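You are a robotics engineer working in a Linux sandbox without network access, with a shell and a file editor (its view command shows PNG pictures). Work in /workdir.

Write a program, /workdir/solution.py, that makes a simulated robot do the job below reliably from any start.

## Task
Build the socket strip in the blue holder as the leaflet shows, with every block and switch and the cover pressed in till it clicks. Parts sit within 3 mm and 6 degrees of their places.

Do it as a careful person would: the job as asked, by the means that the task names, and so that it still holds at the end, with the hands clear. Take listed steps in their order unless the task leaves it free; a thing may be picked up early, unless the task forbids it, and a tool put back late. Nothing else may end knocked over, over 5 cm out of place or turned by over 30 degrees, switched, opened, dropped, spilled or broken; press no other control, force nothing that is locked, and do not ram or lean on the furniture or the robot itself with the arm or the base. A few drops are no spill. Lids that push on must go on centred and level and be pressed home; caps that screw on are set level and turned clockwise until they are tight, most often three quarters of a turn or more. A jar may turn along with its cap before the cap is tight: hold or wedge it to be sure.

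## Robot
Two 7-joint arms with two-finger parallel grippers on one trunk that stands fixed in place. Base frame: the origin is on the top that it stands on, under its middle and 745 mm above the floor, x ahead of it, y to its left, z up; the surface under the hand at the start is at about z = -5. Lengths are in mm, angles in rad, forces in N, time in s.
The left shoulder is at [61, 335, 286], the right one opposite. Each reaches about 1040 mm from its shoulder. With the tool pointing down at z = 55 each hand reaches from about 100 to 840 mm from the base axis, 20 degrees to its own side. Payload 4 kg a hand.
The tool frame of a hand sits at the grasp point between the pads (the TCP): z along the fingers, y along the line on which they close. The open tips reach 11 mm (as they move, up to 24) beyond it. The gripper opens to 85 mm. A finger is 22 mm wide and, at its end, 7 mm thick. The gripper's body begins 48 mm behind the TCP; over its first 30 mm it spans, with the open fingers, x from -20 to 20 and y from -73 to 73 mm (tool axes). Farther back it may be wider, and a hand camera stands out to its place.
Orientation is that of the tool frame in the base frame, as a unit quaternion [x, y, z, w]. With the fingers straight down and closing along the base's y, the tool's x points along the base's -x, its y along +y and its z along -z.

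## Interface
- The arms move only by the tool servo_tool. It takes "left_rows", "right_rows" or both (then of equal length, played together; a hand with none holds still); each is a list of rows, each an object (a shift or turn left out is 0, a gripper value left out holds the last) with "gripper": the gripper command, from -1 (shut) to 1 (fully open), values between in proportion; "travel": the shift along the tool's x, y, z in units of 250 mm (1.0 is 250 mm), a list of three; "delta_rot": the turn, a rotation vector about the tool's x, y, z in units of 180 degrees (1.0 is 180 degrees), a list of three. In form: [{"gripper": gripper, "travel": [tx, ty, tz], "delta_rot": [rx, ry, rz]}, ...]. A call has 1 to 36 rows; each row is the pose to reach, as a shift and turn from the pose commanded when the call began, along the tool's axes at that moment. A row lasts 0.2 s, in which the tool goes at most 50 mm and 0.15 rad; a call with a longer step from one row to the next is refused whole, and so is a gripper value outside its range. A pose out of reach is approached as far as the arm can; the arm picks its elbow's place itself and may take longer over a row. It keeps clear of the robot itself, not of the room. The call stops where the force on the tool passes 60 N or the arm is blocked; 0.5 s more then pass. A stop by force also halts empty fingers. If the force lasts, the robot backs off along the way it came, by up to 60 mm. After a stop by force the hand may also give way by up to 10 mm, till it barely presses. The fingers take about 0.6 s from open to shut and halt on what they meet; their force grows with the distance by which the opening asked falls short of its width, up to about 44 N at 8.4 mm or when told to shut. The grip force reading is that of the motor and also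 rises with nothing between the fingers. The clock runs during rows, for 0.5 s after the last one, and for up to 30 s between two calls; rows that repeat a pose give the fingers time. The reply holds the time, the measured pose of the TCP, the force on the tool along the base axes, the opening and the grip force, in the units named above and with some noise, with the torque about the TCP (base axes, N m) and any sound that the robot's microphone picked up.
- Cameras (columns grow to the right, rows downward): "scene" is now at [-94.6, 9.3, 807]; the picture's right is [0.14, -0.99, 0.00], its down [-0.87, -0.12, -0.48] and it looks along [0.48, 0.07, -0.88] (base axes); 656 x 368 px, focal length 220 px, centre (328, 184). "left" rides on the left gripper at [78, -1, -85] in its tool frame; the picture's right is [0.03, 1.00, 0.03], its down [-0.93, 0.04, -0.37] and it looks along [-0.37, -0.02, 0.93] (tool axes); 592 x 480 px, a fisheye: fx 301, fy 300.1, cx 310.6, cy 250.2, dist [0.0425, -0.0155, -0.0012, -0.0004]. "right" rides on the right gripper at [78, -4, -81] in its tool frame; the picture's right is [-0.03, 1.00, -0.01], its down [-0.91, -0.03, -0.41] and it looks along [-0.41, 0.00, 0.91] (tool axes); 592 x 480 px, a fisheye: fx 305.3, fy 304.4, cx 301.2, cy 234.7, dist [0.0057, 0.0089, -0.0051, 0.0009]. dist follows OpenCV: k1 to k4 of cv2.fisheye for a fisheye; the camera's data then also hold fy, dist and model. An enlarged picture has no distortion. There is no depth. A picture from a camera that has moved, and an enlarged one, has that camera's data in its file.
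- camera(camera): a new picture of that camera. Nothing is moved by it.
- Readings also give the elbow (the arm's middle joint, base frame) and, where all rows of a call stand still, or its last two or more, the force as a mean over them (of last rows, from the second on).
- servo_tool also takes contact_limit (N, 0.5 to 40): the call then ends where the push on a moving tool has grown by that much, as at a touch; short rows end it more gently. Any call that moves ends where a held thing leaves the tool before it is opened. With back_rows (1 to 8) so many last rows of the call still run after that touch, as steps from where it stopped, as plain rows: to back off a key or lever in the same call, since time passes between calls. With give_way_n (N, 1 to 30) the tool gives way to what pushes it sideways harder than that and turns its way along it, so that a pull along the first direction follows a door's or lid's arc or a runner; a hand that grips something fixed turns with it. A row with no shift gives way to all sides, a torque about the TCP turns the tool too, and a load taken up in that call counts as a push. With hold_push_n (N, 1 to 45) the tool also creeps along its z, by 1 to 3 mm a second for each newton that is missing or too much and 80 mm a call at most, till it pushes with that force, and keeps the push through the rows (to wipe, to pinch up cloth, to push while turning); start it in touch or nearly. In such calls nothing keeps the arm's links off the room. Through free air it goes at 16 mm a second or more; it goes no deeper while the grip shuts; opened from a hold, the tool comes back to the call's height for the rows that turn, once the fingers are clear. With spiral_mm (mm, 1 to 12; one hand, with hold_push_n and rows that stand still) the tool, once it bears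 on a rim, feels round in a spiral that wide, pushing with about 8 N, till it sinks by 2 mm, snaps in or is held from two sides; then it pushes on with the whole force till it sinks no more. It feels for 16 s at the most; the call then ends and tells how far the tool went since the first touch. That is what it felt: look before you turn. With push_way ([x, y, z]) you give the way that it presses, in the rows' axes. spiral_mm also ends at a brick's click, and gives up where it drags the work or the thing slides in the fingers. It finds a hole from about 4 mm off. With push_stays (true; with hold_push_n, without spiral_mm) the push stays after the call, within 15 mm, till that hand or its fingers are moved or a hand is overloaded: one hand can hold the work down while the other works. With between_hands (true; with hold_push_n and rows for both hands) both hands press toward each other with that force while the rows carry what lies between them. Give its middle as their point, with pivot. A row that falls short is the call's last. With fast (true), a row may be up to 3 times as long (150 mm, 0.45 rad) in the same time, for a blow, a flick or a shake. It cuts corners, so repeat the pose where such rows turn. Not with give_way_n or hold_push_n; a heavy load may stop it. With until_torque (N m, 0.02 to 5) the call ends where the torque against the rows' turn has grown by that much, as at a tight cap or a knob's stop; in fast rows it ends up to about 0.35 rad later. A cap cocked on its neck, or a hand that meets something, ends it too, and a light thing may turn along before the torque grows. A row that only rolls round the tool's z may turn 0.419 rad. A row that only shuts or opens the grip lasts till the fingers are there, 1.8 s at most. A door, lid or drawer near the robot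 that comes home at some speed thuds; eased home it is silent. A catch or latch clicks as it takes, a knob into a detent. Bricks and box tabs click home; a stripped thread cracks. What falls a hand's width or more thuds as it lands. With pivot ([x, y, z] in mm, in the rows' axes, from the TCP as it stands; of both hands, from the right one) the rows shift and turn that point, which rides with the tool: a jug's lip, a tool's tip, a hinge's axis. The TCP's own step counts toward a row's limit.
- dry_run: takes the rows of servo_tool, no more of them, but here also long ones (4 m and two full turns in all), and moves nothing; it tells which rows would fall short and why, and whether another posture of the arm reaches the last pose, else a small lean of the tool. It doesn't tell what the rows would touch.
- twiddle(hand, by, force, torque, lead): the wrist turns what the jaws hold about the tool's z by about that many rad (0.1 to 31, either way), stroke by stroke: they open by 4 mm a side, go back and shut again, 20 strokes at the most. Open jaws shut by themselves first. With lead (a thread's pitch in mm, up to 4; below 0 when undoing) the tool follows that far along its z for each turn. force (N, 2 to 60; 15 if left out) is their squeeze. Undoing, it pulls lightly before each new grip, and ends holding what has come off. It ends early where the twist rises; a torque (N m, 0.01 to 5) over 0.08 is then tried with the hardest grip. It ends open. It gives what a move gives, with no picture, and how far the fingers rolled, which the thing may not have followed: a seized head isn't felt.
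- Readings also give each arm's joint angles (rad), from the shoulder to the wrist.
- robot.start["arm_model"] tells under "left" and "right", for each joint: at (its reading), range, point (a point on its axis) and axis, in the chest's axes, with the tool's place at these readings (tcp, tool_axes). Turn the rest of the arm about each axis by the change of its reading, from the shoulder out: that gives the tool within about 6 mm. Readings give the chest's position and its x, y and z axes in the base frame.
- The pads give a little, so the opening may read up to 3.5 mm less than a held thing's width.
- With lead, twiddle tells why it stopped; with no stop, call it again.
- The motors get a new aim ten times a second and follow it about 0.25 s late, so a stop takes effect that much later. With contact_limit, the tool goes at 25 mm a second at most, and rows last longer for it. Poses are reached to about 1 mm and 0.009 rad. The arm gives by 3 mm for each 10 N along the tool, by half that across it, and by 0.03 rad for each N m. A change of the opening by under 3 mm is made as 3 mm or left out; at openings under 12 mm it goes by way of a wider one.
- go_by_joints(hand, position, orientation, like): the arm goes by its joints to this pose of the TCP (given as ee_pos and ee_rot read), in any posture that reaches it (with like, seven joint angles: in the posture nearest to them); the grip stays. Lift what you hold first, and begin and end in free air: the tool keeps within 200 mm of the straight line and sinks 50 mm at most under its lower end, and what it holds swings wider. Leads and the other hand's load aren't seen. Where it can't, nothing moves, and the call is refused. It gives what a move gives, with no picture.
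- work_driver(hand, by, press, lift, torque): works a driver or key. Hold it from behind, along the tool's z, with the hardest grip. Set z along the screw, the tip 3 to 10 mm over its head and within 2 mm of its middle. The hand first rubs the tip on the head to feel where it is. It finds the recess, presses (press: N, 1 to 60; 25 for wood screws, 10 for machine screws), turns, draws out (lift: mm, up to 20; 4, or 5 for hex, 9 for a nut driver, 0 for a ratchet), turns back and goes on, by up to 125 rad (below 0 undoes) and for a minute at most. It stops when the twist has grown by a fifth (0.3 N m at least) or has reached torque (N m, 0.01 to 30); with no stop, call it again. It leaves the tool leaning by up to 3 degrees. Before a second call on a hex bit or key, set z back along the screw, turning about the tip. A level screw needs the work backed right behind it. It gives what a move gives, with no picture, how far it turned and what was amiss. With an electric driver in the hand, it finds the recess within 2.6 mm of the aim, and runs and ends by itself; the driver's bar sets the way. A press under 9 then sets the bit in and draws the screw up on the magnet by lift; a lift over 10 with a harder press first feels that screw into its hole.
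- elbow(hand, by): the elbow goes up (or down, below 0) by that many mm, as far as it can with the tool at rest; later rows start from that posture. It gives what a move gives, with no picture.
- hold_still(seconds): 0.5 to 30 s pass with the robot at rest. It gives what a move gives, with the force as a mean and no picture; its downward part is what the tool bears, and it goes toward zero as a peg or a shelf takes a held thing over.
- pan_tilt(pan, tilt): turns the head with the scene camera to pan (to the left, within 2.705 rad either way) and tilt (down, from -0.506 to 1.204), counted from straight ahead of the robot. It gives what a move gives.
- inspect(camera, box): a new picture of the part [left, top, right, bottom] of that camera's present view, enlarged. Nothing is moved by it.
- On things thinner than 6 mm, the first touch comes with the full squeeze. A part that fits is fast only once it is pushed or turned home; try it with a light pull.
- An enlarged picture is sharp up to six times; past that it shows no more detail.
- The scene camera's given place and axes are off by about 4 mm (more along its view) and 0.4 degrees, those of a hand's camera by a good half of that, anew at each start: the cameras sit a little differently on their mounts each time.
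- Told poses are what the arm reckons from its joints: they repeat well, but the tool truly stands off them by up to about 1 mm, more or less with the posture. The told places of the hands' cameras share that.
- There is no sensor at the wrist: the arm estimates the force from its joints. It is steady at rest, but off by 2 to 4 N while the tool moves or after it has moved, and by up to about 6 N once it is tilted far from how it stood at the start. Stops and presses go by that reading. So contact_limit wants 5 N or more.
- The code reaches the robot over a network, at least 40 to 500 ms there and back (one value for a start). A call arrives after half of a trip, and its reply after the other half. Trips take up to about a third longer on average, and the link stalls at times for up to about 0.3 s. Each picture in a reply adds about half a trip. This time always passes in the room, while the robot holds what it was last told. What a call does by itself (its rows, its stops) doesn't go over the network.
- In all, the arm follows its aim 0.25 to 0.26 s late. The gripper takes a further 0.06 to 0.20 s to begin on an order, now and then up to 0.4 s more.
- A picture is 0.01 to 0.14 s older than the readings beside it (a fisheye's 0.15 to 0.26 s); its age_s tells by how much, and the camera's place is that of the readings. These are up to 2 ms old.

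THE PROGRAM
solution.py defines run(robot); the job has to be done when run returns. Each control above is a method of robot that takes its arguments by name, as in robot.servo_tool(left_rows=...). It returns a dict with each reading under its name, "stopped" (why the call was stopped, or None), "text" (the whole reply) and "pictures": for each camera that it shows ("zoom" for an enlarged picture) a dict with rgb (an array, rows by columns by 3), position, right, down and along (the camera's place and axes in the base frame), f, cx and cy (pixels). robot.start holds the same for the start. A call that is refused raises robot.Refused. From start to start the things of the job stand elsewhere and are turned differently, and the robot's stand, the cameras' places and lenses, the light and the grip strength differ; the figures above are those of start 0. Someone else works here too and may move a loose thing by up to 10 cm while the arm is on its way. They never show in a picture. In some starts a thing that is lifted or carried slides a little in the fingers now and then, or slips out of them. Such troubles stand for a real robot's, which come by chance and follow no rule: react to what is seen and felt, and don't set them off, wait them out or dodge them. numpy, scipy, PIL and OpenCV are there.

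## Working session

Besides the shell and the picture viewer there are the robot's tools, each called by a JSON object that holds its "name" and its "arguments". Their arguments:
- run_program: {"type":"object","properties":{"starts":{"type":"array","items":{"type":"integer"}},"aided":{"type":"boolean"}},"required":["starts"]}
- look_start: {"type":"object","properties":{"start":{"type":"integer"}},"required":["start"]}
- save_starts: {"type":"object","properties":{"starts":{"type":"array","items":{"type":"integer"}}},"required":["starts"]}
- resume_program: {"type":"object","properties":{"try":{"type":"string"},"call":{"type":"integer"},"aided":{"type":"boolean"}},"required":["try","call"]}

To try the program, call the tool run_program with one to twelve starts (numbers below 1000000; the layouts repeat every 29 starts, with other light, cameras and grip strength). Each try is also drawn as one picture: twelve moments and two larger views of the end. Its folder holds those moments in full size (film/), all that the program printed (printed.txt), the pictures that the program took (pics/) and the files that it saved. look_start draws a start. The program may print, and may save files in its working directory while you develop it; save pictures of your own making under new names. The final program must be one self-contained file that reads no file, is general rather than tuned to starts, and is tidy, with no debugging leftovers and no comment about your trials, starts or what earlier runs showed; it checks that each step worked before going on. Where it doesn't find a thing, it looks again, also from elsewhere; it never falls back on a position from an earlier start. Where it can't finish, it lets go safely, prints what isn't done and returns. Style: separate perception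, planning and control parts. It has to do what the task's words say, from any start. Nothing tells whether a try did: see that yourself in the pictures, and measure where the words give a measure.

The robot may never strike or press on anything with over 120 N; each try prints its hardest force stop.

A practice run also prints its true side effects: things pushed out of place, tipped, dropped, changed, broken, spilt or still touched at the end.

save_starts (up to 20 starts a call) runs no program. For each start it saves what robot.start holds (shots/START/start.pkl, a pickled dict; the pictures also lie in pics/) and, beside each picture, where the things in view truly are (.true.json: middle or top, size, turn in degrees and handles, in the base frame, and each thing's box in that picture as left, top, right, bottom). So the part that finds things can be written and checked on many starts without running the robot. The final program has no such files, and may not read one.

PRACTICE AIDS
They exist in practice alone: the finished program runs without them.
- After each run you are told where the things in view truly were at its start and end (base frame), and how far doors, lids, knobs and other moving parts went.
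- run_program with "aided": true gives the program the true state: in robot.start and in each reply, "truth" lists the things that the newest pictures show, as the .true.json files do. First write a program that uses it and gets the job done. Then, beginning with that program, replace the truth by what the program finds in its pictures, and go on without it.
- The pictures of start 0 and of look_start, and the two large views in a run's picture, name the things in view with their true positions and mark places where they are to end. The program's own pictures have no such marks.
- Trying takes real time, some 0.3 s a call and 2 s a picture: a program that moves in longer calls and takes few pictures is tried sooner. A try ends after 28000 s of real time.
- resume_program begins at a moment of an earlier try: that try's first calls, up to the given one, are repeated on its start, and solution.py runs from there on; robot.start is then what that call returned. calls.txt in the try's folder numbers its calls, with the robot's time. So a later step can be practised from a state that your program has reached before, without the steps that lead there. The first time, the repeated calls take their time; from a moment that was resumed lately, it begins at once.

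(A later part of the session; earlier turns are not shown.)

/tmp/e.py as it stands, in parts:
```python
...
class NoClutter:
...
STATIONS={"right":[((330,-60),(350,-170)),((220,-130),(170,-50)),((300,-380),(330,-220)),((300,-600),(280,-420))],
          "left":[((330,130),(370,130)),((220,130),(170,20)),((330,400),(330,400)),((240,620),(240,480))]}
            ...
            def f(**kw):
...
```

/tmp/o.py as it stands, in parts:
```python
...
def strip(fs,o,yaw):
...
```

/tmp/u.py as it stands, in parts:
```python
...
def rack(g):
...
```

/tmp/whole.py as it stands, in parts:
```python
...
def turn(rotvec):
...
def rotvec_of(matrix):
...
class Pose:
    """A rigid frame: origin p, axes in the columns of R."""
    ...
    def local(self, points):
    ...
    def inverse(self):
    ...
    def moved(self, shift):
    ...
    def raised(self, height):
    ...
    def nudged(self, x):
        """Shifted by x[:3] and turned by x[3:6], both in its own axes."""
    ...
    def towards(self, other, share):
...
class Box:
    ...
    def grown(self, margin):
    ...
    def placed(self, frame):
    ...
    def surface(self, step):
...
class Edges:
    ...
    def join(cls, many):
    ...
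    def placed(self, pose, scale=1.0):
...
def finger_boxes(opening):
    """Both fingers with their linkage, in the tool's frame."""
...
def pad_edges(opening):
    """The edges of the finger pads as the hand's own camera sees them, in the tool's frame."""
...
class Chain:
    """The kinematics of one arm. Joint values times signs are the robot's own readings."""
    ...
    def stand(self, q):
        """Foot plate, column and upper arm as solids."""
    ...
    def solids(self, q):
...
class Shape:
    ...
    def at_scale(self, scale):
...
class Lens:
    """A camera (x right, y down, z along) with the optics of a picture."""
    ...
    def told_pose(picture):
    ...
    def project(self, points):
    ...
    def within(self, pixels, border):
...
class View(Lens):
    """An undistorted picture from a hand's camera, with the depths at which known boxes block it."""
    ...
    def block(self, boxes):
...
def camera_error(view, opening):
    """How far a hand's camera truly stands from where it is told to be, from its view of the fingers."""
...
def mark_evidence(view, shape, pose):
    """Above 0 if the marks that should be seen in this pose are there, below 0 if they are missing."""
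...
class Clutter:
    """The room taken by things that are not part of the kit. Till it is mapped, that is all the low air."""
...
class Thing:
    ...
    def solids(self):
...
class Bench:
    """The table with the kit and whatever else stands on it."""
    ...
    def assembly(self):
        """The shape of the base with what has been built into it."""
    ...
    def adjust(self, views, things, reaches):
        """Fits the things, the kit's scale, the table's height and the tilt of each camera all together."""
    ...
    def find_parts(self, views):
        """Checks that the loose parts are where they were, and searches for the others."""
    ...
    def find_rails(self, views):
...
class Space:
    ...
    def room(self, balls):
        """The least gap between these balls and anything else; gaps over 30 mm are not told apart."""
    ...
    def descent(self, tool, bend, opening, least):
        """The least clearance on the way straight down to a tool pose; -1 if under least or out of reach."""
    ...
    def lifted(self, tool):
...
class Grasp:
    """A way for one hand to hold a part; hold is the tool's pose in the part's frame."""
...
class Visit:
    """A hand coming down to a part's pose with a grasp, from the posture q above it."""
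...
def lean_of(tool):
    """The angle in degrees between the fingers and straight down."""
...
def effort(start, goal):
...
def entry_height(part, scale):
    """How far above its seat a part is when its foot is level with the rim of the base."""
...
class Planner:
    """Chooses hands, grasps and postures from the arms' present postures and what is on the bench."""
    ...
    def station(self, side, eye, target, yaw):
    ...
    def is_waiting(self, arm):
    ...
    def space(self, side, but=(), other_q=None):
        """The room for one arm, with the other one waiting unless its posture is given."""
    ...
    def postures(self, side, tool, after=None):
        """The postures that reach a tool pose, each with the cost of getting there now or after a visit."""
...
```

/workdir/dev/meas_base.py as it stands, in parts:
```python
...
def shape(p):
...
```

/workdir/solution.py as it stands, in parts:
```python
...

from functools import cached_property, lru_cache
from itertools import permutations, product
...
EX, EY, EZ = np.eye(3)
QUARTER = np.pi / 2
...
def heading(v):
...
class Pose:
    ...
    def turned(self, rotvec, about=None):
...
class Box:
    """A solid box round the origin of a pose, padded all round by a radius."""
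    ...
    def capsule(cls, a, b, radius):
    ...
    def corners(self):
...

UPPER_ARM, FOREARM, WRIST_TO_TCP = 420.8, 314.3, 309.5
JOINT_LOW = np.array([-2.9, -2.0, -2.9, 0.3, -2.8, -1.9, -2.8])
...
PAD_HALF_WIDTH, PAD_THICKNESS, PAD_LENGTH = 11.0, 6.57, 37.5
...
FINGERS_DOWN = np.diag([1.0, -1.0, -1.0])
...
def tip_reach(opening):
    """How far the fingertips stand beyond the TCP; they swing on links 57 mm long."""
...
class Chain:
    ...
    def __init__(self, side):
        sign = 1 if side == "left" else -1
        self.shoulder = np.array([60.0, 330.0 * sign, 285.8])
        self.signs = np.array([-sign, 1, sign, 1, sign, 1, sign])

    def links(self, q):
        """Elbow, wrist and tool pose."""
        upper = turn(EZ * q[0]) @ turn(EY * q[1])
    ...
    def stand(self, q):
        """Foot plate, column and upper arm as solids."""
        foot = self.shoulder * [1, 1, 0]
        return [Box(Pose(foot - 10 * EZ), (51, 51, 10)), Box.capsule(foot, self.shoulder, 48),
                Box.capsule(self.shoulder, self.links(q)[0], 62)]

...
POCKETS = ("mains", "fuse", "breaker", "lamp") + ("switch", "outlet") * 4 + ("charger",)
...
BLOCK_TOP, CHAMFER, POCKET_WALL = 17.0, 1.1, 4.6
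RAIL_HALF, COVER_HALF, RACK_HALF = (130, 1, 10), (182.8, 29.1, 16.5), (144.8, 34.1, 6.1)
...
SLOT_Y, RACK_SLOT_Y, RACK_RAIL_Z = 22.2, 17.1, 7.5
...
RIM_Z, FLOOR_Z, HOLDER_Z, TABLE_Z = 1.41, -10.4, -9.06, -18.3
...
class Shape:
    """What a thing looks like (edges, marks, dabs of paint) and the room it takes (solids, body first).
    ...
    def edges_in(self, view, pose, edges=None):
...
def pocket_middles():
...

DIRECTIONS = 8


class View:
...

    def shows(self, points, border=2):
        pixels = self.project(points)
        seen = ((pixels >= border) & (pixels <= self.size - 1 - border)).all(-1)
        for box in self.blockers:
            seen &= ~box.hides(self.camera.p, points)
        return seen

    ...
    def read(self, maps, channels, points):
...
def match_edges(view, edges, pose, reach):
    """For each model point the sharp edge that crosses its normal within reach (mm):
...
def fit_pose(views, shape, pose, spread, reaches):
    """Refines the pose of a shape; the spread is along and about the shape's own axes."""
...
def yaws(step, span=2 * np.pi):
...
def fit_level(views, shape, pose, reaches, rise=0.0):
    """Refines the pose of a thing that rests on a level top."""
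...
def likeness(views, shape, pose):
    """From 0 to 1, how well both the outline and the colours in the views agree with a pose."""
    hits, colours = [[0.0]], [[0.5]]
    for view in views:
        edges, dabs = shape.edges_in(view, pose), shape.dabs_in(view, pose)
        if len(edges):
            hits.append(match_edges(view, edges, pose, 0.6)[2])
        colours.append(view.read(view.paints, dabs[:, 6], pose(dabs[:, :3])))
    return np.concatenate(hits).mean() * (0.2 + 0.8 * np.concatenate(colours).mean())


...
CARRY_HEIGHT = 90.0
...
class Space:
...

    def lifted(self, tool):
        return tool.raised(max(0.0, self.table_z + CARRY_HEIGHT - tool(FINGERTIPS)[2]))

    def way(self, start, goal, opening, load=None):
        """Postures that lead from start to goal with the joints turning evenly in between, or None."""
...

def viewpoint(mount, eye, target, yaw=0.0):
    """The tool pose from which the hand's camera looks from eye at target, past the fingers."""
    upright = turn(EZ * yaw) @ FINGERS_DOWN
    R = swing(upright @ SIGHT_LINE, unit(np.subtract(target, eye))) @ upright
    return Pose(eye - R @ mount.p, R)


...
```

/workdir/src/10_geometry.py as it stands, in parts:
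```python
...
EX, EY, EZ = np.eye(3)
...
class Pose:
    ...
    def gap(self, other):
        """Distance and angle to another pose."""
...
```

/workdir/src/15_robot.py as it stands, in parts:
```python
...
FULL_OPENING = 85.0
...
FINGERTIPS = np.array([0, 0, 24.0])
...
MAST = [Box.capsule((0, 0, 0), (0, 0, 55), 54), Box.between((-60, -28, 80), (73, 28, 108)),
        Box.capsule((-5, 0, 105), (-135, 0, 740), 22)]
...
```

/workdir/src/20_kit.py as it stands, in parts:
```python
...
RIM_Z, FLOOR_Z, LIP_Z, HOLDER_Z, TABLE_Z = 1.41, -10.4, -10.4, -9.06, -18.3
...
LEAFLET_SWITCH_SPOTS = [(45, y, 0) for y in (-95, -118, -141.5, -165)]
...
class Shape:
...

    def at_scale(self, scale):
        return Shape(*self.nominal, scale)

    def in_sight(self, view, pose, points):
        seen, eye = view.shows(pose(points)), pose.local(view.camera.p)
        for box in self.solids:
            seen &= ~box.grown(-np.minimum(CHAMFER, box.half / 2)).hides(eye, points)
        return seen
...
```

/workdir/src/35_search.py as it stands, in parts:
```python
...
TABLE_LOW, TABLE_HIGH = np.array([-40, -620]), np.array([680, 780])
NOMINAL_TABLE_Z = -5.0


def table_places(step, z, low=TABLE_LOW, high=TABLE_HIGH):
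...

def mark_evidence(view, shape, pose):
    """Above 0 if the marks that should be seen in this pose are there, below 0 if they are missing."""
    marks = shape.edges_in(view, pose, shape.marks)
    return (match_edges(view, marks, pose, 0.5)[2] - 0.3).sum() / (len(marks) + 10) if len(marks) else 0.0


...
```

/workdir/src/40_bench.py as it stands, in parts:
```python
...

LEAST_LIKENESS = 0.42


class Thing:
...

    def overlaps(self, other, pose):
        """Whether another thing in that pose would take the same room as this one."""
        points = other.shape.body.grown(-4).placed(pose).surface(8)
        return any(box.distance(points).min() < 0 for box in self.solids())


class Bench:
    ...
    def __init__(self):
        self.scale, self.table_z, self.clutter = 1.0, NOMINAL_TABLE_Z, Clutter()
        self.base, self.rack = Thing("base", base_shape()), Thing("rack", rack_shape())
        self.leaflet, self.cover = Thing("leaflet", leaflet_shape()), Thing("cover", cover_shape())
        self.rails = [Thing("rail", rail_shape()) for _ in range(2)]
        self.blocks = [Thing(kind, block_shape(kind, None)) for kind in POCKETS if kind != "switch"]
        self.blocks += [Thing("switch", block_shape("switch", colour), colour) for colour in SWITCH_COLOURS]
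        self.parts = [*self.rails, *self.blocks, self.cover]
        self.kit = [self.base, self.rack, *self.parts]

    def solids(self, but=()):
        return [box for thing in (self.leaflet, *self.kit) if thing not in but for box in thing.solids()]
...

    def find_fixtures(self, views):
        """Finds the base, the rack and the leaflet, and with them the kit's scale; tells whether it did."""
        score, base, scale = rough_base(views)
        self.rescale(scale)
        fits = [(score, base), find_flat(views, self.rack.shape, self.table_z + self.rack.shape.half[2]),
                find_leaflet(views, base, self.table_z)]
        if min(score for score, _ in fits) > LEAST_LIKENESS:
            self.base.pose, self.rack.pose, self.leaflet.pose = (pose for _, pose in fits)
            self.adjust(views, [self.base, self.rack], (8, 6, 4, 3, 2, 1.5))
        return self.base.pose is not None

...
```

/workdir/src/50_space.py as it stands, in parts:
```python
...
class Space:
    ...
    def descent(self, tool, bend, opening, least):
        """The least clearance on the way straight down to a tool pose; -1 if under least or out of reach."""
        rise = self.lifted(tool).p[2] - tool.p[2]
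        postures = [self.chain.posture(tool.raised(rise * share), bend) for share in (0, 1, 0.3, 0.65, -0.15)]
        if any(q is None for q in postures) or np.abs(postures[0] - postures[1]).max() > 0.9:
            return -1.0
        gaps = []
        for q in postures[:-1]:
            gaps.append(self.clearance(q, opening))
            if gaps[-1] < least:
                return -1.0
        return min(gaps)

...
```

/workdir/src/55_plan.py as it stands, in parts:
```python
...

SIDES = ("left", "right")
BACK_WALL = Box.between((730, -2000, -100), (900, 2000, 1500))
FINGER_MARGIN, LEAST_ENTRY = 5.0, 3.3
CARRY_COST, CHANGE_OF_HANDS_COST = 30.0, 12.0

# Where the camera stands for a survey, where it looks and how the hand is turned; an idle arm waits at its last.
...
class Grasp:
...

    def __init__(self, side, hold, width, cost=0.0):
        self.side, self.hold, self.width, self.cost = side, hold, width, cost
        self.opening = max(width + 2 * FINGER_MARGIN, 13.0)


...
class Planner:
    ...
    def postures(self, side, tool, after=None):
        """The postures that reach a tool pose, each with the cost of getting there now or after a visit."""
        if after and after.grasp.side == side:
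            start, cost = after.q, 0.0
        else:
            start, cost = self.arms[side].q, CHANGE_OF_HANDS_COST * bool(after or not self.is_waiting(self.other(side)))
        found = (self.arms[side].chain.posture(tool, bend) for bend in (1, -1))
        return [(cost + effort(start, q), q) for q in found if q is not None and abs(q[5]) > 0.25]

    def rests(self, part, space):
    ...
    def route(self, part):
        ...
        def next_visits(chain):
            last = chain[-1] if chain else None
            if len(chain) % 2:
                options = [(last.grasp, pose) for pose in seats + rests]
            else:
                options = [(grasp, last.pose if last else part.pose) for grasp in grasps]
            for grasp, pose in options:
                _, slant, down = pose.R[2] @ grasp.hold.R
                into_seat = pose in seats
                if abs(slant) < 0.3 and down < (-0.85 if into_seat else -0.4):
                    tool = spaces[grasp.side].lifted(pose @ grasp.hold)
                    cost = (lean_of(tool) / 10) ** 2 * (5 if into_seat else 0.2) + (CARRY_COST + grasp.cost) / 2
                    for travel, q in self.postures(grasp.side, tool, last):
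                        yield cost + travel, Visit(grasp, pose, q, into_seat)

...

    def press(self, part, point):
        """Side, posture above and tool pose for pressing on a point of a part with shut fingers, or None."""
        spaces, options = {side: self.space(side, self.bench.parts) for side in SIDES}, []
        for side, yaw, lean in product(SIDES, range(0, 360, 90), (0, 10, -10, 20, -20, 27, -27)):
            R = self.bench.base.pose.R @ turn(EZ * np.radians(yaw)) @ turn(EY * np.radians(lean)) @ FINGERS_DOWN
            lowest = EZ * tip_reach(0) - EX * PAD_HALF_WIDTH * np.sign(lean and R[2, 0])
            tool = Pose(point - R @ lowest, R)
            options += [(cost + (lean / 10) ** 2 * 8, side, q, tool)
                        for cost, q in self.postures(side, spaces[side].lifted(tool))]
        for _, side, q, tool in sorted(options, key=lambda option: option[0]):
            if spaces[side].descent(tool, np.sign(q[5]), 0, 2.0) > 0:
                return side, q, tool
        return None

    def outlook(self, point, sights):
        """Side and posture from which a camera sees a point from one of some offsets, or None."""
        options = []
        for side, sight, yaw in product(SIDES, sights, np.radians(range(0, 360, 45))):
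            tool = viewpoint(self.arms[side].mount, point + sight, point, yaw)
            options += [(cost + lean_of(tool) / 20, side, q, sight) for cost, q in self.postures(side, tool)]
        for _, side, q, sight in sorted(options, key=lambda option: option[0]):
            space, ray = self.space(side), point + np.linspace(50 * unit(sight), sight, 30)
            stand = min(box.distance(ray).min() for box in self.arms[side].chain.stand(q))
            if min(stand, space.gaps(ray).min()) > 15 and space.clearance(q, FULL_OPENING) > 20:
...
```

```bash
cd /workdir && cat > src/60_arm.py <<'E'
# ======================================================================
# Control: one arm
# ======================================================================

STIFFNESS = np.array([6.0, 6.0, 3.0])
TOUCH_FORCE = 10.0


class Setback(Exception):
    """A step did not work out."""


class Arm:
    """Moves one arm and keeps track of its commanded pose (aim) and of its readings."""

    def __init__(self, robot, side):
        self.robot, self.side, self.chain = robot, side, Chain(side)
        self.clicked = self.calibrated = False
        self.note(robot.start)
        self.aim = self.tool
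        self.optics = robot.camera(camera=side)["pictures"][side]
        self.mount = self.told_mount = self.tool.inverse() @ Lens.told_pose(self.optics)

    def note(self, reply):
        position, rotation, joints, opening = (
            reply[f"{self.side}_{name}"] for name in ("ee_pos", "ee_rot", "joint angles", "width"))
        self.tool = Pose(position, Rotation.from_quat(rotation).as_matrix())
        self.q, self.opening = np.array(joints) * self.chain.signs, np.clip(opening, 0, FULL_OPENING + 0.5)
        self.clicked |= any(sound in str(reply.get("heard")) for sound in ("snap", "click"))

    def play(self, poses, **options):
        """Runs one row to each pose."""
        for first in range(0, len(poses), 36):
            batch = poses[first:first + 36]
            steps = [self.aim.inverse() @ pose for pose in batch]
            rows = [{"travel": (step.p / 250).tolist(), "delta_rot": (rotvec_of(step.R) / np.pi).tolist()}
                    for step in steps]
            reply = self.robot.servo_tool(**{f"{self.side}_rows": rows}, **options)
            self.conclude(reply, batch[-1])

    def conclude(self, reply, aim):
        self.note(reply)
        self.aim = aim
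        if reply["stopped"] or "out of reach" in reply["text"]:
            self.aim = self.tool
            raise Setback(f"the {self.side} arm fell short: {reply['stopped'] or 'out of reach'}")

    def move(self, *poses, pace=18.0, **options):
        """Goes in straight lines through these poses, pace mm a row."""
        rows = []
        for a, b in zip((self.aim, *poses), poses):
            distance, angle = a.gap(b)
            steps = int(max(distance / pace, angle / 0.08)) + 1
            rows += [a.towards(b, (k + 1) / steps) for k in range(steps)]
        self.play(rows, **options)

    def feel(self, pose):
        """Goes to a pose slowly; a touch on the way is a setback."""
        self.move(pose, pace=5.0, contact_limit=TOUCH_FORCE)

    def settle(self):
        """Takes out what the arm misses its aim by."""
        pose = self.aim
        for _ in range(3):
            if np.greater(self.tool.gap(pose), (0.5, 0.004)).any():
                self.aim = pose.towards(self.tool, 0.8)
                self.play([pose, pose])

    def push(self, pose, force):
        """Presses down with a force on what stops the tool at a pose, and harder on what stops it sooner."""
        self.move(pose.moved(-force * pose.R @ (pose.R[2] / STIFFNESS)), pace=2.5)

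    def grope(self):
        """Feels round with what the hand holds till that sinks into a hole."""
        with suppress(Setback):
            self.play([self.aim] * 2, hold_push_n=12.0, spiral_mm=4.0, push_way=(-self.aim.R[2]).tolist())
        self.aim = self.tool

    def travel(self, postures):
        for q in postures:
            pose = self.chain.tool(q)
            try:
                self.conclude(self.robot.go_by_joints(hand=self.side, position=pose.p.tolist(),
                                                      orientation=Rotation.from_matrix(pose.R).as_quat().tolist(),
                                                      like=(q * self.chain.signs).tolist()), pose)
            except self.robot.Refused:
                self.move(pose)

    def grip(self, opening):
        rows = [{"gripper": float(2 * min(opening, FULL_OPENING) / FULL_OPENING - 1)}]
        self.note(self.robot.servo_tool(**{f"{self.side}_rows": rows}))

    def holds(self, width):
        return max(width - 3.5, 0.9) < self.opening < width + 1.5

    def picture(self, box):
        self.note(self.robot.hold_still(seconds=0.5))
        picture = self.robot.inspect(camera=self.side, box=[int(edge) for edge in box])["pictures"]["zoom"]
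        self.tool = Lens.told_pose(picture) @ self.told_mount.inverse()
        fingers = [finger.grown(0.7).placed(self.tool) for finger in finger_boxes(self.opening)]
        return View(picture, self.side, self.tool, self.mount).behind([*fingers, *self.chain.stand(self.q), *MAST])

    def look(self, spots, radius):
        """An enlarged view round each of the spots that the camera takes in."""
        lens, views = Lens(self.optics, self.tool @ self.mount), []
        for spot in spots:
            if lens.within(lens.project(spot), 10):
                half = np.clip(lens.f[0] * radius / np.linalg.norm(spot - lens.camera.p), 50, 150)
                middle = np.clip(lens.project(spot), half, lens.size - half)
                views.append(self.picture([*(middle - half), *(middle + half)]))
        return views

    def calibrate(self):
        """Corrects the camera's place on the hand by its view of the open fingers."""
        self.grip(FULL_OPENING)
        pixels = Lens(self.optics, self.mount).project(pad_edges(FULL_OPENING).points * [1.5, 1.15, 1.3])
        error, share = camera_error(self.picture([*pixels.min(0) - 5, *pixels.max(0) + 5]), self.opening)
        log('cal', self.side, error, share)  #dbg
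        if share > 0.5:
            self.mount, self.calibrated = self.mount.nudged(error), True


E
cat > src/70_build.py <<'E'
# ======================================================================
# Control: the job
# ======================================================================

SURVEY_BOX = (130, 30, 470, 330)
MOST_SETBACKS, MOST_STEPS = 6, 24


class Builder:
    """Builds the strip part by part, and looks before and after each move."""

    def __init__(self, robot):
        self.bench = Bench()
        self.arms = {side: Arm(robot, side) for side in SIDES}
        self.planner = Planner(self.bench, self.arms)
        self.surveys = 0

    def build(self):
        for arm in self.arms.values():
            with suppress(Setback):
                arm.move(arm.aim.raised(max(0.0, Clutter.TALL + 70 - arm.aim.p[2])))
        self.persist(self.survey, lambda: self.bench.base.pose)
        self.persist(self.read_leaflet, lambda: self.bench.order)
        for part in self.bench.order:
            self.persist(partial(self.advance, part), lambda: part.seated)

    def persist(self, step, done):
        """Repeats a step till its goal is met, and gives up after too many setbacks."""
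        setbacks = 0
        for _ in range(MOST_STEPS):
            try:
                step()
            except Setback as setback:
                log('SETBACK', setback)  #dbg
                setbacks += 1
                if setbacks == MOST_SETBACKS:
                    raise setback
                self.raise_hands()
                self.bench.in_doubt = True
            if done():
                return
        raise Setback("no headway")

    def advance(self, part):
        """Does the next thing that a part needs on its way into the strip."""
        log('--', part)  #dbg
        if part.entered:
            self.press(part)
        elif self.bench.in_doubt or not part.pose:
            self.survey()
            if not part.pose:
                raise Setback(f"the {part} is nowhere to be seen")
        elif part.hides_its_top():
            self.examine(part)
        else:
            self.carry(part)

    def withdraw(self):
        self.raise_hands()
        for side in SIDES * 2:
            with suppress(Setback):
                self.park(self.arms[side])

    # Getting about

    def raise_hands(self):
        for arm in self.arms.values():
            with suppress(Setback):
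                self.rise(arm)

    def rise(self, arm):
        above = lifted(arm.aim, self.bench.table_z)
        if above.gap(arm.aim)[0] > 1:
            arm.move(above)

    def steer(self, arm, q, load=None):
        way = self.planner.space(arm.side, other_q=self.planner.other(arm.side).q).way(arm.q, q, arm.opening, load)
        try:
            if way is None:
                raise Setback(f"no free way for the {arm.side} arm")
            arm.travel(way)
        except Setback:
            self.planner.shun(arm.side, q)
            raise

    def park(self, arm):
        if not self.planner.is_waiting(arm):
            self.steer(arm, self.planner.waiting[arm.side])

    def go(self, side, q, load=None):
        """Brings an arm into a posture once the other has made room, and returns it."""
        try:
            self.park(self.planner.other(side))
        except Setback:
            self.park(self.arms[side])
            self.park(self.planner.other(side))
        self.steer(self.arms[side], q, load)
        return self.arms[side]

    # Looking

    def survey(self):
        """Looks over the whole table, each time from other places, and finds what is on it."""
        views, shift = [], turn(EZ * 2.4 * self.surveys)[:2, 0] * (60 if self.surveys else 0)
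        self.surveys += 1
        for side, stations in STATIONS.items():
            for q in (self.planner.station(side, eye + shift, target, yaw) for eye, target, yaw in stations):
                with suppress(Setback):
                    if q is not None:
                        arm, other = self.go(side, q), self.planner.other(side)
                        if not arm.calibrated:
                            arm.calibrate()
                        views.append(arm.picture(SURVEY_BOX).behind(other.chain.solids(other.q)))
        keep('survey', views, self.bench)  #dbg
        if not self.bench.take_stock(views):
            raise Setback("the holder, the rack or the leaflet is not in sight")
        log('bench', self.bench.scale, self.bench.table_z, [(str(t), t.pose and t.pose.p.round(1).tolist()) for t in self.bench.kit])  #dbg

    def look_from(self, point, sights, radius):
        """Views of a point from one of some offsets."""
        outlook = self.planner.outlook(point, sights)
        if not outlook:
            return []
        arm = self.go(*outlook)
        self.planner.shun(*outlook)
        arm.grip(FULL_OPENING)
        return arm.look([point], radius)

    def read_leaflet(self):
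        leaflet = self.bench.leaflet.pose
        sights = sights_round(leaflet.R[:, 2], (0, 25, -25), (45, 30), (300, 380))
        for view in self.look_from(leaflet(np.mean(LEAFLET_SWITCH_SPOTS, 0)), sights, 75):
            keep('leaflet', [view], leaflet)  #dbg
            colours = read_leaflet(view, leaflet)
            if colours:
                return self.bench.assign_seats(colours)
        raise Setback("the leaflet cannot be read")

    def examine(self, part):
        """Looks at the ends of a lying block till it has seen the top."""
        views = []
        for end in (part.pose.R[:, 2], -part.pose.R[:, 2]):
            if not part.examined:
                views += self.look_from(part.pose.p, sights_round(end, (25, -25, 45, -45), (45, 35), (230, 300)), 40)
                if views:
                    self.confirm(part, views)
        part.examined = True

    def confirm(self, part, views):
        if not self.bench.confirm(part, views):
            raise Setback(f"the {part} is not where it was")

    def sight_base(self, arm, part, leave, hold):
        """Measures the base from above a seat, past the held part, and returns the seat's pose."""
        seat = self.bench.base.pose.inverse() @ leave.pose
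        if part is self.bench.cover:
            arm.move(self.planner.aside(leave))
        views = arm.look(leave.pose(part.shape.spots()), 60)
        if not self.bench.confirm_base(views, [box.placed(arm.tool @ hold.inverse()) for box in part.shape.solids]):
            raise Setback("the base is not where it was")
        return self.bench.base.pose @ seat

    def check_hold(self, arm, part, grasp):
        """The tool's pose in the frame of the part as that now sits in the fingers."""
        pose = arm.tool @ grasp.hold.inverse()
        hold = arm.holds(grasp.width) and fit_hold(arm.look(pose(part.shape.spots()), 34), part.shape, grasp.hold)
        if not hold:
            raise Setback(f"the {part} has slipped")
        return hold

    # Handling

    def carry(self, part):
        """Takes a part and leaves it in its seat, or on the table in a pose that is nearer to that."""
        route = self.planner.route(part)
        if not route:
            raise Setback(f"no way to bring the {part} to its seat")
        take, leave = route[:2]
        grasp, arm = take.grasp, self.go(take.grasp.side, take.q)
        arm.grip(max(grasp.opening, 45))
        self.confirm(part, arm.look(part.pose(part.shape.spots()), 40))
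        if np.greater(part.pose.gap(take.pose), (6, 0.15)).any():
            return
        tool, load = part.pose @ grasp.hold, grasp.hold.local(part.shape.body.surface(12))
        self.pick(arm, part, take, tool)
        origin, part.pose = part.pose, None
        try:
            self.rise(arm)
            self.go(arm.side, leave.q, load)
            hold = self.check_hold(arm, part, grasp)
            (self.insert if leave.into_seat else self.set_down)(arm, part, leave, hold)
        except Setback:
            self.planner.shun(arm.side, leave.q)
            self.put_back(arm, take, tool, load)
            part.pose = origin
            raise
        part.pose, part.entered = arm.tool @ hold.inverse() if leave.into_seat else leave.pose, leave.into_seat
        arm.grip(grasp.opening)
        self.rise(arm)

    def pick(self, arm, part, take, tool):
        arm.grip(take.grasp.opening)
        try:
            self.lower(arm, tool)
            arm.grip(0)
            log('grip', take.grasp.width, arm.opening)  #dbg
            if not arm.holds(take.grasp.width):
                raise Setback(f"the fingers missed the {part}")
        except Setback:
            self.planner.shun(arm.side, take.q)
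            arm.grip(take.grasp.opening)
            raise

    def lower(self, arm, tool):
        arm.move(lifted(tool, self.bench.table_z), tool.raised(35))
        arm.feel(tool)
        arm.settle()

    def set_down(self, arm, part, leave, hold):
        tool = leave.pose @ hold
        if self.planner.lowest(leave, tool, [0.0]) is None:
            raise Setback(f"no room to set the {part} down")
        self.lower(arm, tool.raised(3))
        arm.move(tool.raised(-0.5), pace=2.0)

    def insert(self, arm, part, leave, hold):
        """Lowers a part into its seat as far as the fingers have room."""
        tool = self.sight_base(arm, part, leave, hold) @ hold
        rim = entry_height(part, self.bench.scale)
        height = self.planner.lowest(leave, tool, np.arange(rim - ENTRY_DEPTHS.get(part.kind, 7.0), rim - 2.4, 0.5))
        if height is None:
            raise Setback(f"no room to put the {part} in")
        self.lower(arm, tool.raised(rim + 3))
        arm.move(tool.raised(height), pace=2.0)
        log('insert', rim, height, arm.tool.p - tool.p)  #dbg
        if arm.tool.p[2] - tool.p[2] > rim - 0.2 * (rim - height):
            arm.grope()
            log('groped', arm.tool.p - tool.p)  #dbg
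        if arm.tool.p[2] - tool.p[2] > rim - 0.2 * (rim - height):
            raise Setback(f"the {part} does not go in")

    def put_back(self, arm, take, tool, load):
        """Returns what is still in the fingers to where it was taken."""
        with suppress(Setback):
            self.rise(arm)
            if arm.opening > 0.9:
                self.steer(arm, take.q, load)
                self.lower(arm, tool)
        with suppress(Setback):
            if arm.opening > 0.9 and arm.tool.p[2] > tool.p[2] + 35:
                arm.feel(arm.aim.raised(self.bench.table_z + 12 - arm.aim(FINGERTIPS)[2]))
        arm.grip(max(take.grasp.opening, arm.opening + 6))

    def press(self, part):
        """Presses a part home with the fingertips, harder and harder till it clicks."""
        plan = self.planner.press(part)
        if not plan:
            raise Setback(f"no way to press the {part}")
        arm = self.go(plan.grasp.side, plan.q)
        self.planner.shun(arm.side, plan.q)
        arm.grip(plan.grasp.opening)
        self.confirm(part, arm.look(part.pose(part.shape.spots()[1::2] if part.shape.is_long else [np.zeros(3)]), 40))
        tool = (plan.pose @ plan.grasp.hold).moved((part.pose.p - plan.pose.p) * [1, 1, 0])
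        self.lower(arm, tool.raised(entry_height(part, self.bench.scale) + 3))
        arm.clicked = False
        for force in (10,) if part.kind == "rail" else (15, 28, 42):
            if not arm.clicked:
                arm.push(tool, force)
                log('push', force, arm.tool.p - tool.p, arm.clicked)  #dbg
        part.seated = arm.tool.p[2] - tool.p[2] < (3.0 if arm.clicked else 2.0)
        self.rise(arm)
        if not part.seated:
            raise Setback(f"the {part} does not go home")
        part.pose = plan.pose


def run(robot):
    robot = Spy(robot)  #dbg
    builder = Builder(robot)
    robot.builder = builder  #dbg
    try:
        builder.build()
    except (Setback, robot.Refused) as trouble:
        print(f"Stopped: {trouble}.")
    builder.withdraw()
    missing = [str(part) for part in builder.bench.parts if not part.seated]
    print(f"Not done: {', '.join(missing)}." if missing else "The socket strip is built.")
E
```

```text
(no output)
```

```bash
cd /workdir && cat > /tmp/ed.py <<'E'
def sub(f,a,b,n=1):
    p='/workdir/src/'+[x for x in __import__('os').listdir('/workdir/src') if x.startswith(f)][0]; s=open(p).read()
    assert s.count(a)>=1,(f,a)
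    assert n==0 or s.count(a)==n,(f,a,s.count(a))
    open(p,'w').write(s.replace(a,b))
def between(f,a,b,new):
    p='/workdir/src/'+[x for x in __import__('os').listdir('/workdir/src') if x.startswith(f)][0]; s=open(p).read()
    i=s.index(a); j=s.index(b,i+1) if b else len(s)
    open(p,'w').write(s[:i]+new+s[j:])
E
cp /tmp/ed.py dev/ed.py
cat > /tmp/e1.py <<'E'
exec(open('/workdir/dev/ed.py').read())
sub('00','from functools import cached_property, lru_cache','from contextlib import suppress\nfrom copy import copy\nfrom functools import cached_property, lru_cache, partial')
sub('15','2.49','2.5')
sub('20','''    def at_scale(self, scale):
        return Shape(*self.nominal, scale)
''','''    def at_scale(self, scale):
        return Shape(*self.nominal, scale)

    def spots(self):
        """The places to look at: the middle of a block, and several along a long thing."""
        return np.outer((-1, -0.45, 0.45, 1) if self.half[0] > 40 else [0], EX * self.half[0])
''')
sub('30','''    def shows(self, points, border=2):''','''    def behind(self, boxes):
        """A copy of the view that is also blocked by these boxes."""
        view = copy(self)
        view.depths = self.depths.copy()
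        return view.block(boxes)

    def shows(self, points, border=2):''')
sub('30','DIRECTIONS = 8\n','DIRECTIONS = 8\nCLOSE_REACHES = (5, 3.5, 2.5, 1.5, 1, 0.6)\n')
between('35','def mark_evidence',None,'''def mark_evidence(views, shape, pose, marks):
    """Above 0 if those of the marks that should be seen in this pose are there, below 0 if they are missing."""
    seen = [(view, shape.edges_in(view, pose, marks)) for view in views]
    hits = np.concatenate([[]] + [match_edges(view, edges, pose, 0.5)[2] for view, edges in seen if len(edges)])
    return (hits - 0.3).sum() / (len(hits) + 10)


def sort_out_faces(views, shape, pose, trust):
    """Likeness and pose of a block after trying every way of laying it in the place where it was seen."""
    level, fits = pose.R[:, np.abs(pose.R[2]).argmin()], []
    foot = pose.p - EZ * (np.abs(pose.R[2]) @ shape.half)
    for tip, span in ((EX * 0, 180), (EX * np.pi, 180), (EY * QUARTER, 360), (EX * QUARTER, 360)):
        face = Pose(foot).turned(tip).turned(EZ * heading(level))
        for rest in yaws(90, span, face.raised(np.abs(face.R[2]) @ shape.half)):
            fit = fit_level(views, shape, rest, CLOSE_REACHES)[0]
            fit = min(fit, fit @ Pose(R=turn(EZ * np.pi)), key=lambda twin: twin.gap(pose)[1])
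            score = likeness(views, shape, fit)
            merit = score + 0.5 * mark_evidence(views, shape, fit, shape.marks) + trust * (fit.gap(pose)[1] < 0.5)
            fits.append((merit, score, fit))
    log('faces', sorted([(round(float(m), 2), round(float(s), 2), round(np.degrees(f.gap(pose)[1]))) for m, s, f in fits])[::-1][:3])  #dbg
    return max(fits, key=lambda fit: fit[0])[1:]


def fit_hold(views, shape, hold):
    """The tool's pose in the frame of a held part, which may have slid between the pads, or None."""
    across, fits = np.abs(hold.R[:, 1]), []
    for slack, angle, bonus in ((0.3, 0, 0.1), (3, 0, 0.02), (3, 0.3, 0), (3, -0.3, 0)):
        spread = [*np.maximum(slack * (1 - across), 0.2), *(0.001 + across * slack / np.linalg.norm(shape.half))]
        start = views[0].tool @ Pose().turned(EY * angle, FINGERTIPS) @ hold.inverse()
        pose = fit_pose(views, shape, start, spread, CLOSE_REACHES[-2 if slack < 1 else 0:])[0]
        fits.append((likeness(views, shape, pose) + bonus, pose.inverse() @ views[0].tool))
    log('hold', [(round(float(s), 2), (h.inverse().p - hold.inverse().p).round(1).tolist(), round(np.degrees(rotvec_of(h.R.T @ hold.R)[1]), 1)) for s, h in fits[:2]])  #dbg
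    score, hold = max(fits, key=lambda fit: fit[0])
    return hold if score > LEAST_LIKENESS else None


''')
sub('35','NOMINAL_TABLE_Z = -5.0\n','NOMINAL_TABLE_Z = -5.0\nLEAST_LIKENESS = 0.42\n')
sub('40','LEAST_LIKENESS = 0.42\n','BUILD_ORDER = ("rail", "mains", "fuse", "breaker", "lamp", "outlet", "switch", "charger", "cover")\n')
sub('40','''    def overlaps(self''','''    def hides_its_top(self):
        """Whether this is a lying block of which it is not yet known which end is the top."""
        return not self.examined and self.pose.R[2, 2] < 0.7

    def overlaps(self''')
sub('40','''        self.kit = [self.base, self.rack, *self.parts]
''','''        self.kit = [self.base, self.rack, *self.parts]
        self.order, self.in_doubt = [], True
''')
sub('40','''    def find_fixtures(self, views):''','''    def assign_seats(self, colours):
        """Gives each part its seat and its turn, with the switches in this order."""
        free, colours = list(self.parts), iter(colours)
        seats = [("rail", (0, y, FLOOR_Z + RAIL_HALF[2])) for y in (-SLOT_Y, SLOT_Y)]
        seats += [(kind, (x, 0, FLOOR_Z + BLOCK_TOP)) for kind, x in zip(POCKETS, pocket_middles())]
        seats += [("cover", (0, 0, LIP_Z + COVER_HALF[2]))]
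        for kind, place in sorted(seats, key=lambda seat: BUILD_ORDER.index(seat[0])):
            name = f"{next(colours)} switch" if kind == "switch" else kind
            part = free.pop([str(part) for part in free].index(name))
            part.seat = Pose(np.multiply(place, self.scale))
            self.order.append(part)

    def take_stock(self, views):
        """Finds everything in the views of a survey; tells whether the fixtures are known."""
        first = self.base.pose is None
        if len(views) < 4 or first and not self.find_fixtures(views):
            return False
        for view in views:
            view.block(self.leaflet.solids())
        self.find_parts(views)
        if first:
            self.adjust(views, [thing for thing in self.kit if thing.pose], (4, 3, 2, 1.5, 1))
        self.find_rails(views)
        columns = [box for side in SIDES for box in Chain(side).column]
        self.clutter.map(views, [*self.solids(), *MAST, *columns], self.table_z)
        self.in_doubt = False
        return True

    def find_fixtures(self, views):''')
sub('40','''

def read_leaflet''','''
    def confirm(self, part, views):
        """Refines the pose of a part from close views; tells whether it is still there."""
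        views, pose = [view.behind(self.solids(but=[part])) for view in views], part.pose
        keep('confirm', views, (str(part), pose, self.scale, part.entered, self.rack.pose))  #dbg
        if part in self.blocks and not part.entered:
            score, pose = sort_out_faces(views, part.shape, pose, 0.2 if part.examined else 0.0)
            top = part.shape.marks[part.shape.marks.points[:, 2] > 3]
            part.examined |= mark_evidence(views, part.shape, pose, top) > 0.2
        else:
            pose = fit_level(views, part.shape, pose, CLOSE_REACHES[2 * (part in self.rails):], 2.0 * part.entered)[0]
            score = likeness(views, part.shape, pose)
        log('confirm', part, len(views), score, pose.p - part.pose.p, np.degrees(pose.gap(part.pose)[1]), part.examined, 'at', pose.p)  #dbg
        part.pose = pose if score > LEAST_LIKENESS else None
        part.entered &= bool(part.pose)
        return bool(part.pose)

    def confirm_base(self, views, blockers):
        """Refines the pose of the base from close views; tells whether they show it."""
        views, shape = [view.behind(blockers) for view in views], self.assembly()
        keep('base', views, (shape, self.base.pose))  #dbg
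        pose, share = fit_pose(views, shape, self.base.pose, (2, 2, 0.7, 0, 0, 0.003), CLOSE_REACHES[1:])
        log('base', len(views), share, pose.p - self.base.pose.p, np.degrees(heading(pose.R[:, 0])), 'at', pose.p)  #dbg
        if share > 0.25:
            self.base.pose = pose
        return share > 0.25


def read_leaflet''')
sub('15','''        self.signs = np.array([-sign, 1, sign, 1, sign, 1, sign])
''','''        self.signs = np.array([-sign, 1, sign, 1, sign, 1, sign])
        foot = self.shoulder * [1, 1, 0]
        self.column = [Box(Pose(foot - 10 * EZ), (51, 51, 10)), Box.capsule(foot, self.shoulder, 48)]
''')
sub('15','''        foot = self.shoulder * [1, 1, 0]
        return [Box(Pose(foot - 10 * EZ), (51, 51, 10)), Box.capsule(foot, self.shoulder, 48),
                Box.capsule(self.shoulder, self.links(q)[0], 62)]''','''        return [*self.column, Box.capsule(self.shoulder, self.links(q)[0], 62)]''')
sub('15','UPPER_ARM, FOREARM','SIDES = ("left", "right")\nUPPER_ARM, FOREARM')
sub('55','SIDES = ("left", "right")\n','')
sub('55','FINGER_MARGIN, LEAST_ENTRY = 5.0, 3.3\n','FINGER_MARGIN, LEAST_ENTRY = 5.0, 3.3\nENTRY_DEPTHS = {"rail": 10.0, "cover": 8.0}\n')
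sub('50','''    def lifted(self, tool):
        return tool.raised(max(0.0, self.table_z + CARRY_HEIGHT - tool(FINGERTIPS)[2]))

''','')
sub('50','self.lifted(tool)','lifted(tool, self.table_z)')
sub('50','''def viewpoint(''','''def lifted(tool, table_z):
    """A tool pose raised to the height at which things are carried."""
    return tool.raised(max(0.0, table_z + CARRY_HEIGHT - tool(FINGERTIPS)[2]))


def sights_round(direction, bearings, elevations, distances):
    """Offsets of an eye round a direction, with angles in degrees."""
    return [turn(EZ * (heading(direction) + bearing)) @ turn(-EY * elevation) @ EX * distance
            for bearing, elevation, distance in product(np.radians(bearings), np.radians(elevations), distances)]


def viewpoint(''')
sub('55','spaces[grasp.side].lifted(pose @ grasp.hold)','lifted(pose @ grasp.hold, self.bench.table_z)')
sub('55','''                    cost = (lean_of(tool) / 10) ** 2 * (5 if into_seat else 0.2) + (CARRY_COST + grasp.cost) / 2
''','''                    cost = (lean_of(tool) / 10) ** 2 * (5 if into_seat else 0.2 if down < -0.6 else 0.8)
                    cost += (CARRY_COST + grasp.cost) / 2
''')
sub('55','''    def __init__(self, side, hold, width, cost=0.0):
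        self.side, self.hold, self.width, self.cost = side, hold, width, cost
''','''    def __init__(self, side, hold, width, cost=0.0):
        self.side, self.hold, self.width, self.cost = side, hold, width, cost
''')
sub('55','''for side in SIDES}

    def station''','''for side in SIDES}
        self.shunned = []

    def station''')
sub('55','''        return [(cost + effort(start, q), q) for q in found if q is not None and abs(q[5]) > 0.25]
''','''        return [(cost + effort(start, q) + self.aversion(side, q), q) for q in found if q is not None and abs(q[5]) > 0.25]

    def shun(self, side, q):
        """Makes a posture dearer, so that another try goes about it in another way."""
        self.shunned.append((side, q))

    def aversion(self, side, q):
        return sum(20.0 for whose, bad in self.shunned if whose == side and np.abs(q - bad).max() < 0.12)
''')
between('55','    def press(self, part, point):','    def outlook','''    def lowest(self, visit, tool, heights):
        """The first of some heights over a tool pose at which the hand of a visit has room to open, or None."""
        space = self.space(visit.grasp.side)
        return next((height for height in heights
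                     if space.descent(tool.raised(height), np.sign(visit.q[5]), visit.grasp.opening, 0.3) > 0), None)

    def aside(self, visit):
        """A tool pose beside that of a visit, from which the camera sees past what the hand holds."""
        space = self.space(visit.grasp.side)
        tool = space.chain.tool(visit.q)
        poses = [tool.moved(tool.R[:, 1] * shift) for shift in (60, -60, 45, -45, 30, -30)]
        return next((pose for pose in poses if space.descent(pose, np.sign(visit.q[5]), FULL_OPENING, 8) > 0), tool)

    def press(self, part):
        """The visit that presses a part home with the fingertips, or None; on the cover they straddle the blocks."""
        spaces, options = {side: self.space(side, self.bench.parts) for side in SIDES}, []
        seat, top = self.bench.base.pose @ part.seat, max(box.corners()[:, 2].max() for box in part.shape.solids)
        width = 40 * self.bench.scale if part is self.bench.cover else 0.0
        for side, rest, lean in product(SIDES, yaws(180 if width else 90), (0, 7, -7, 14, -14, 20, -20, 27, -27)):
            R = rest.R @ turn(EY * np.radians(lean)) @ FINGERS_DOWN
            lowest = EZ * tip_reach(width) - EX * PAD_HALF_WIDTH * np.sign(lean and R[2, 0])
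            grasp = Grasp(side, Pose(EZ * top - R @ lowest, R), width)
            options += [(cost + (lean / 10) ** 2 * 8, Visit(grasp, seat, q))
                        for cost, q in self.postures(side, lifted(seat @ grasp.hold, self.bench.table_z))]
        for _, visit in sorted(options, key=lambda option: option[0]):
            if spaces[visit.grasp.side].descent(seat @ visit.grasp.hold, np.sign(visit.q[5]), width, 2.0) > 0:
                log('press', visit.grasp.side, lean_of(visit.grasp.hold))  #dbg
                return visit
        return None

''')
sub('70','arm.grip(plan.grasp.opening)','arm.grip(plan.grasp.width)')
sub('70','part.pose(part.shape.spots()[1::2] if part.shape.is_long else [np.zeros(3)])','part.pose(part.shape.spots())')
sub('70','''            self.persist(partial(''','''            self.planner.shunned.clear()
            self.persist(partial(''')
sub('70','''        log('bench',''','''        for view in views:
            self.arms[view.side].mount = view.tool.inverse() @ view.camera
        log('bench',''')
sub('70','arm.picture(SURVEY_BOX).behind(','arm.picture(SURVEY_BOX).block(')
sub('60','self.mount).behind(','self.mount).block(')
E
python /tmp/e1.py
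cat > dev/prelude.py <<'E'

import pickle, time, traceback, zlib
np.set_printoptions(precision=2, suppress=True, linewidth=200, legacy='1.25')
_T = [0.0, time.time(), 0, []]
def log(*a):
    with open('log.txt', 'a') as f:
        print(f'[{_T[0]:.0f} {time.time()-_T[1]:.0f} c{Spy.n}]', *[round(float(x), 2) if isinstance(x, (float, np.floating)) else x for x in a], file=f)
def _flat(o):
    if type(o).__name__ in ('View', 'Pose', 'Box', 'Edges', 'Shape', 'Thing'):
        d = {k: _flat(x) for k, x in o.__dict__.items() if k not in ('tones', 'bare', 'paints', 'slopes', 'softened')}
        if 'rgb' in d: d['rgb'] = d['rgb'].astype(np.uint8); d['depths'] = d['depths'].astype(np.float16)
        return dict(d, __c=type(o).__name__)
    if type(o).__name__ == 'Bench':
        return dict(scale=o.scale, table_z=o.table_z, things=[(_flat(t.pose), _flat(t.seat), t.examined, t.entered, t.seated) for t in [o.leaflet] + o.kit])
    if isinstance(o, dict): return {k: _flat(x) for k, x in o.items()}
    if isinstance(o, (list, tuple)): return [_flat(x) for x in o]
    return o
def keep(name, views, extra):
    _T[2] += 1; log('keep', f'k{_T[2]:03d}{name}')
    pickle.dump(_flat(dict(views=views, extra=extra, truth=_T[3])), open(f'k{_T[2]:03d}{name}.pkl', 'wb'))
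class Spy:
    n = 0
    def __init__(s, r): s.r = r; s.start = r.start; s.Refused = r.Refused
    def __getattr__(s, k):
        def f(**kw):
            try: r = getattr(s.r, k)(**kw)
            except s.r.Refused as e: log('REFUSED', k, e); raise
            Spy.n += 1; _T[0] = r.get('time', _T[0])
            if r.get('stopped') or r.get('heard'): log('EVENT', k, str(r.get('stopped'))[:150], r.get('heard'))
            if k == 'inspect' and r.get('truth'):
                _T[3] = r['truth']
            return r
        return f
E
cat > dev/build.py <<'E'
import glob,sys,re
s=''.join(open(f).read() for f in sorted(glob.glob('/workdir/src/*.py')))
if 'final' in sys.argv: s=''.join(l for l in s.splitlines(True) if not l.rstrip().endswith('#dbg'))
else: s+=open('/workdir/dev/prelude.py').read()+''.join(open(a).read() for a in sys.argv[1:])
compile(s,'s','exec'); open('/workdir/solution.py','w').write(s); print(len(s.splitlines()),'lines')
E
python - <<'E'
exec(open('/workdir/dev/ed.py').read())
sub('35',"    across, fits = np.abs(hold.R[:, 1]), []\n","    across, fits = np.abs(hold.R[:, 1]), []\n    keep('hold', views, (shape, hold))  #dbg\n")
E
python dev/build.py; python -c "import numpy; print(numpy.__version__)"; python -m pyflakes solution.py 2>&1 | head; df -h /workdir | tail -1
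```

```text
1960 lines
2.3.5
python3.13: No module named pyflakes
/dev/vda        252G  2.8G   79G   4% /
```

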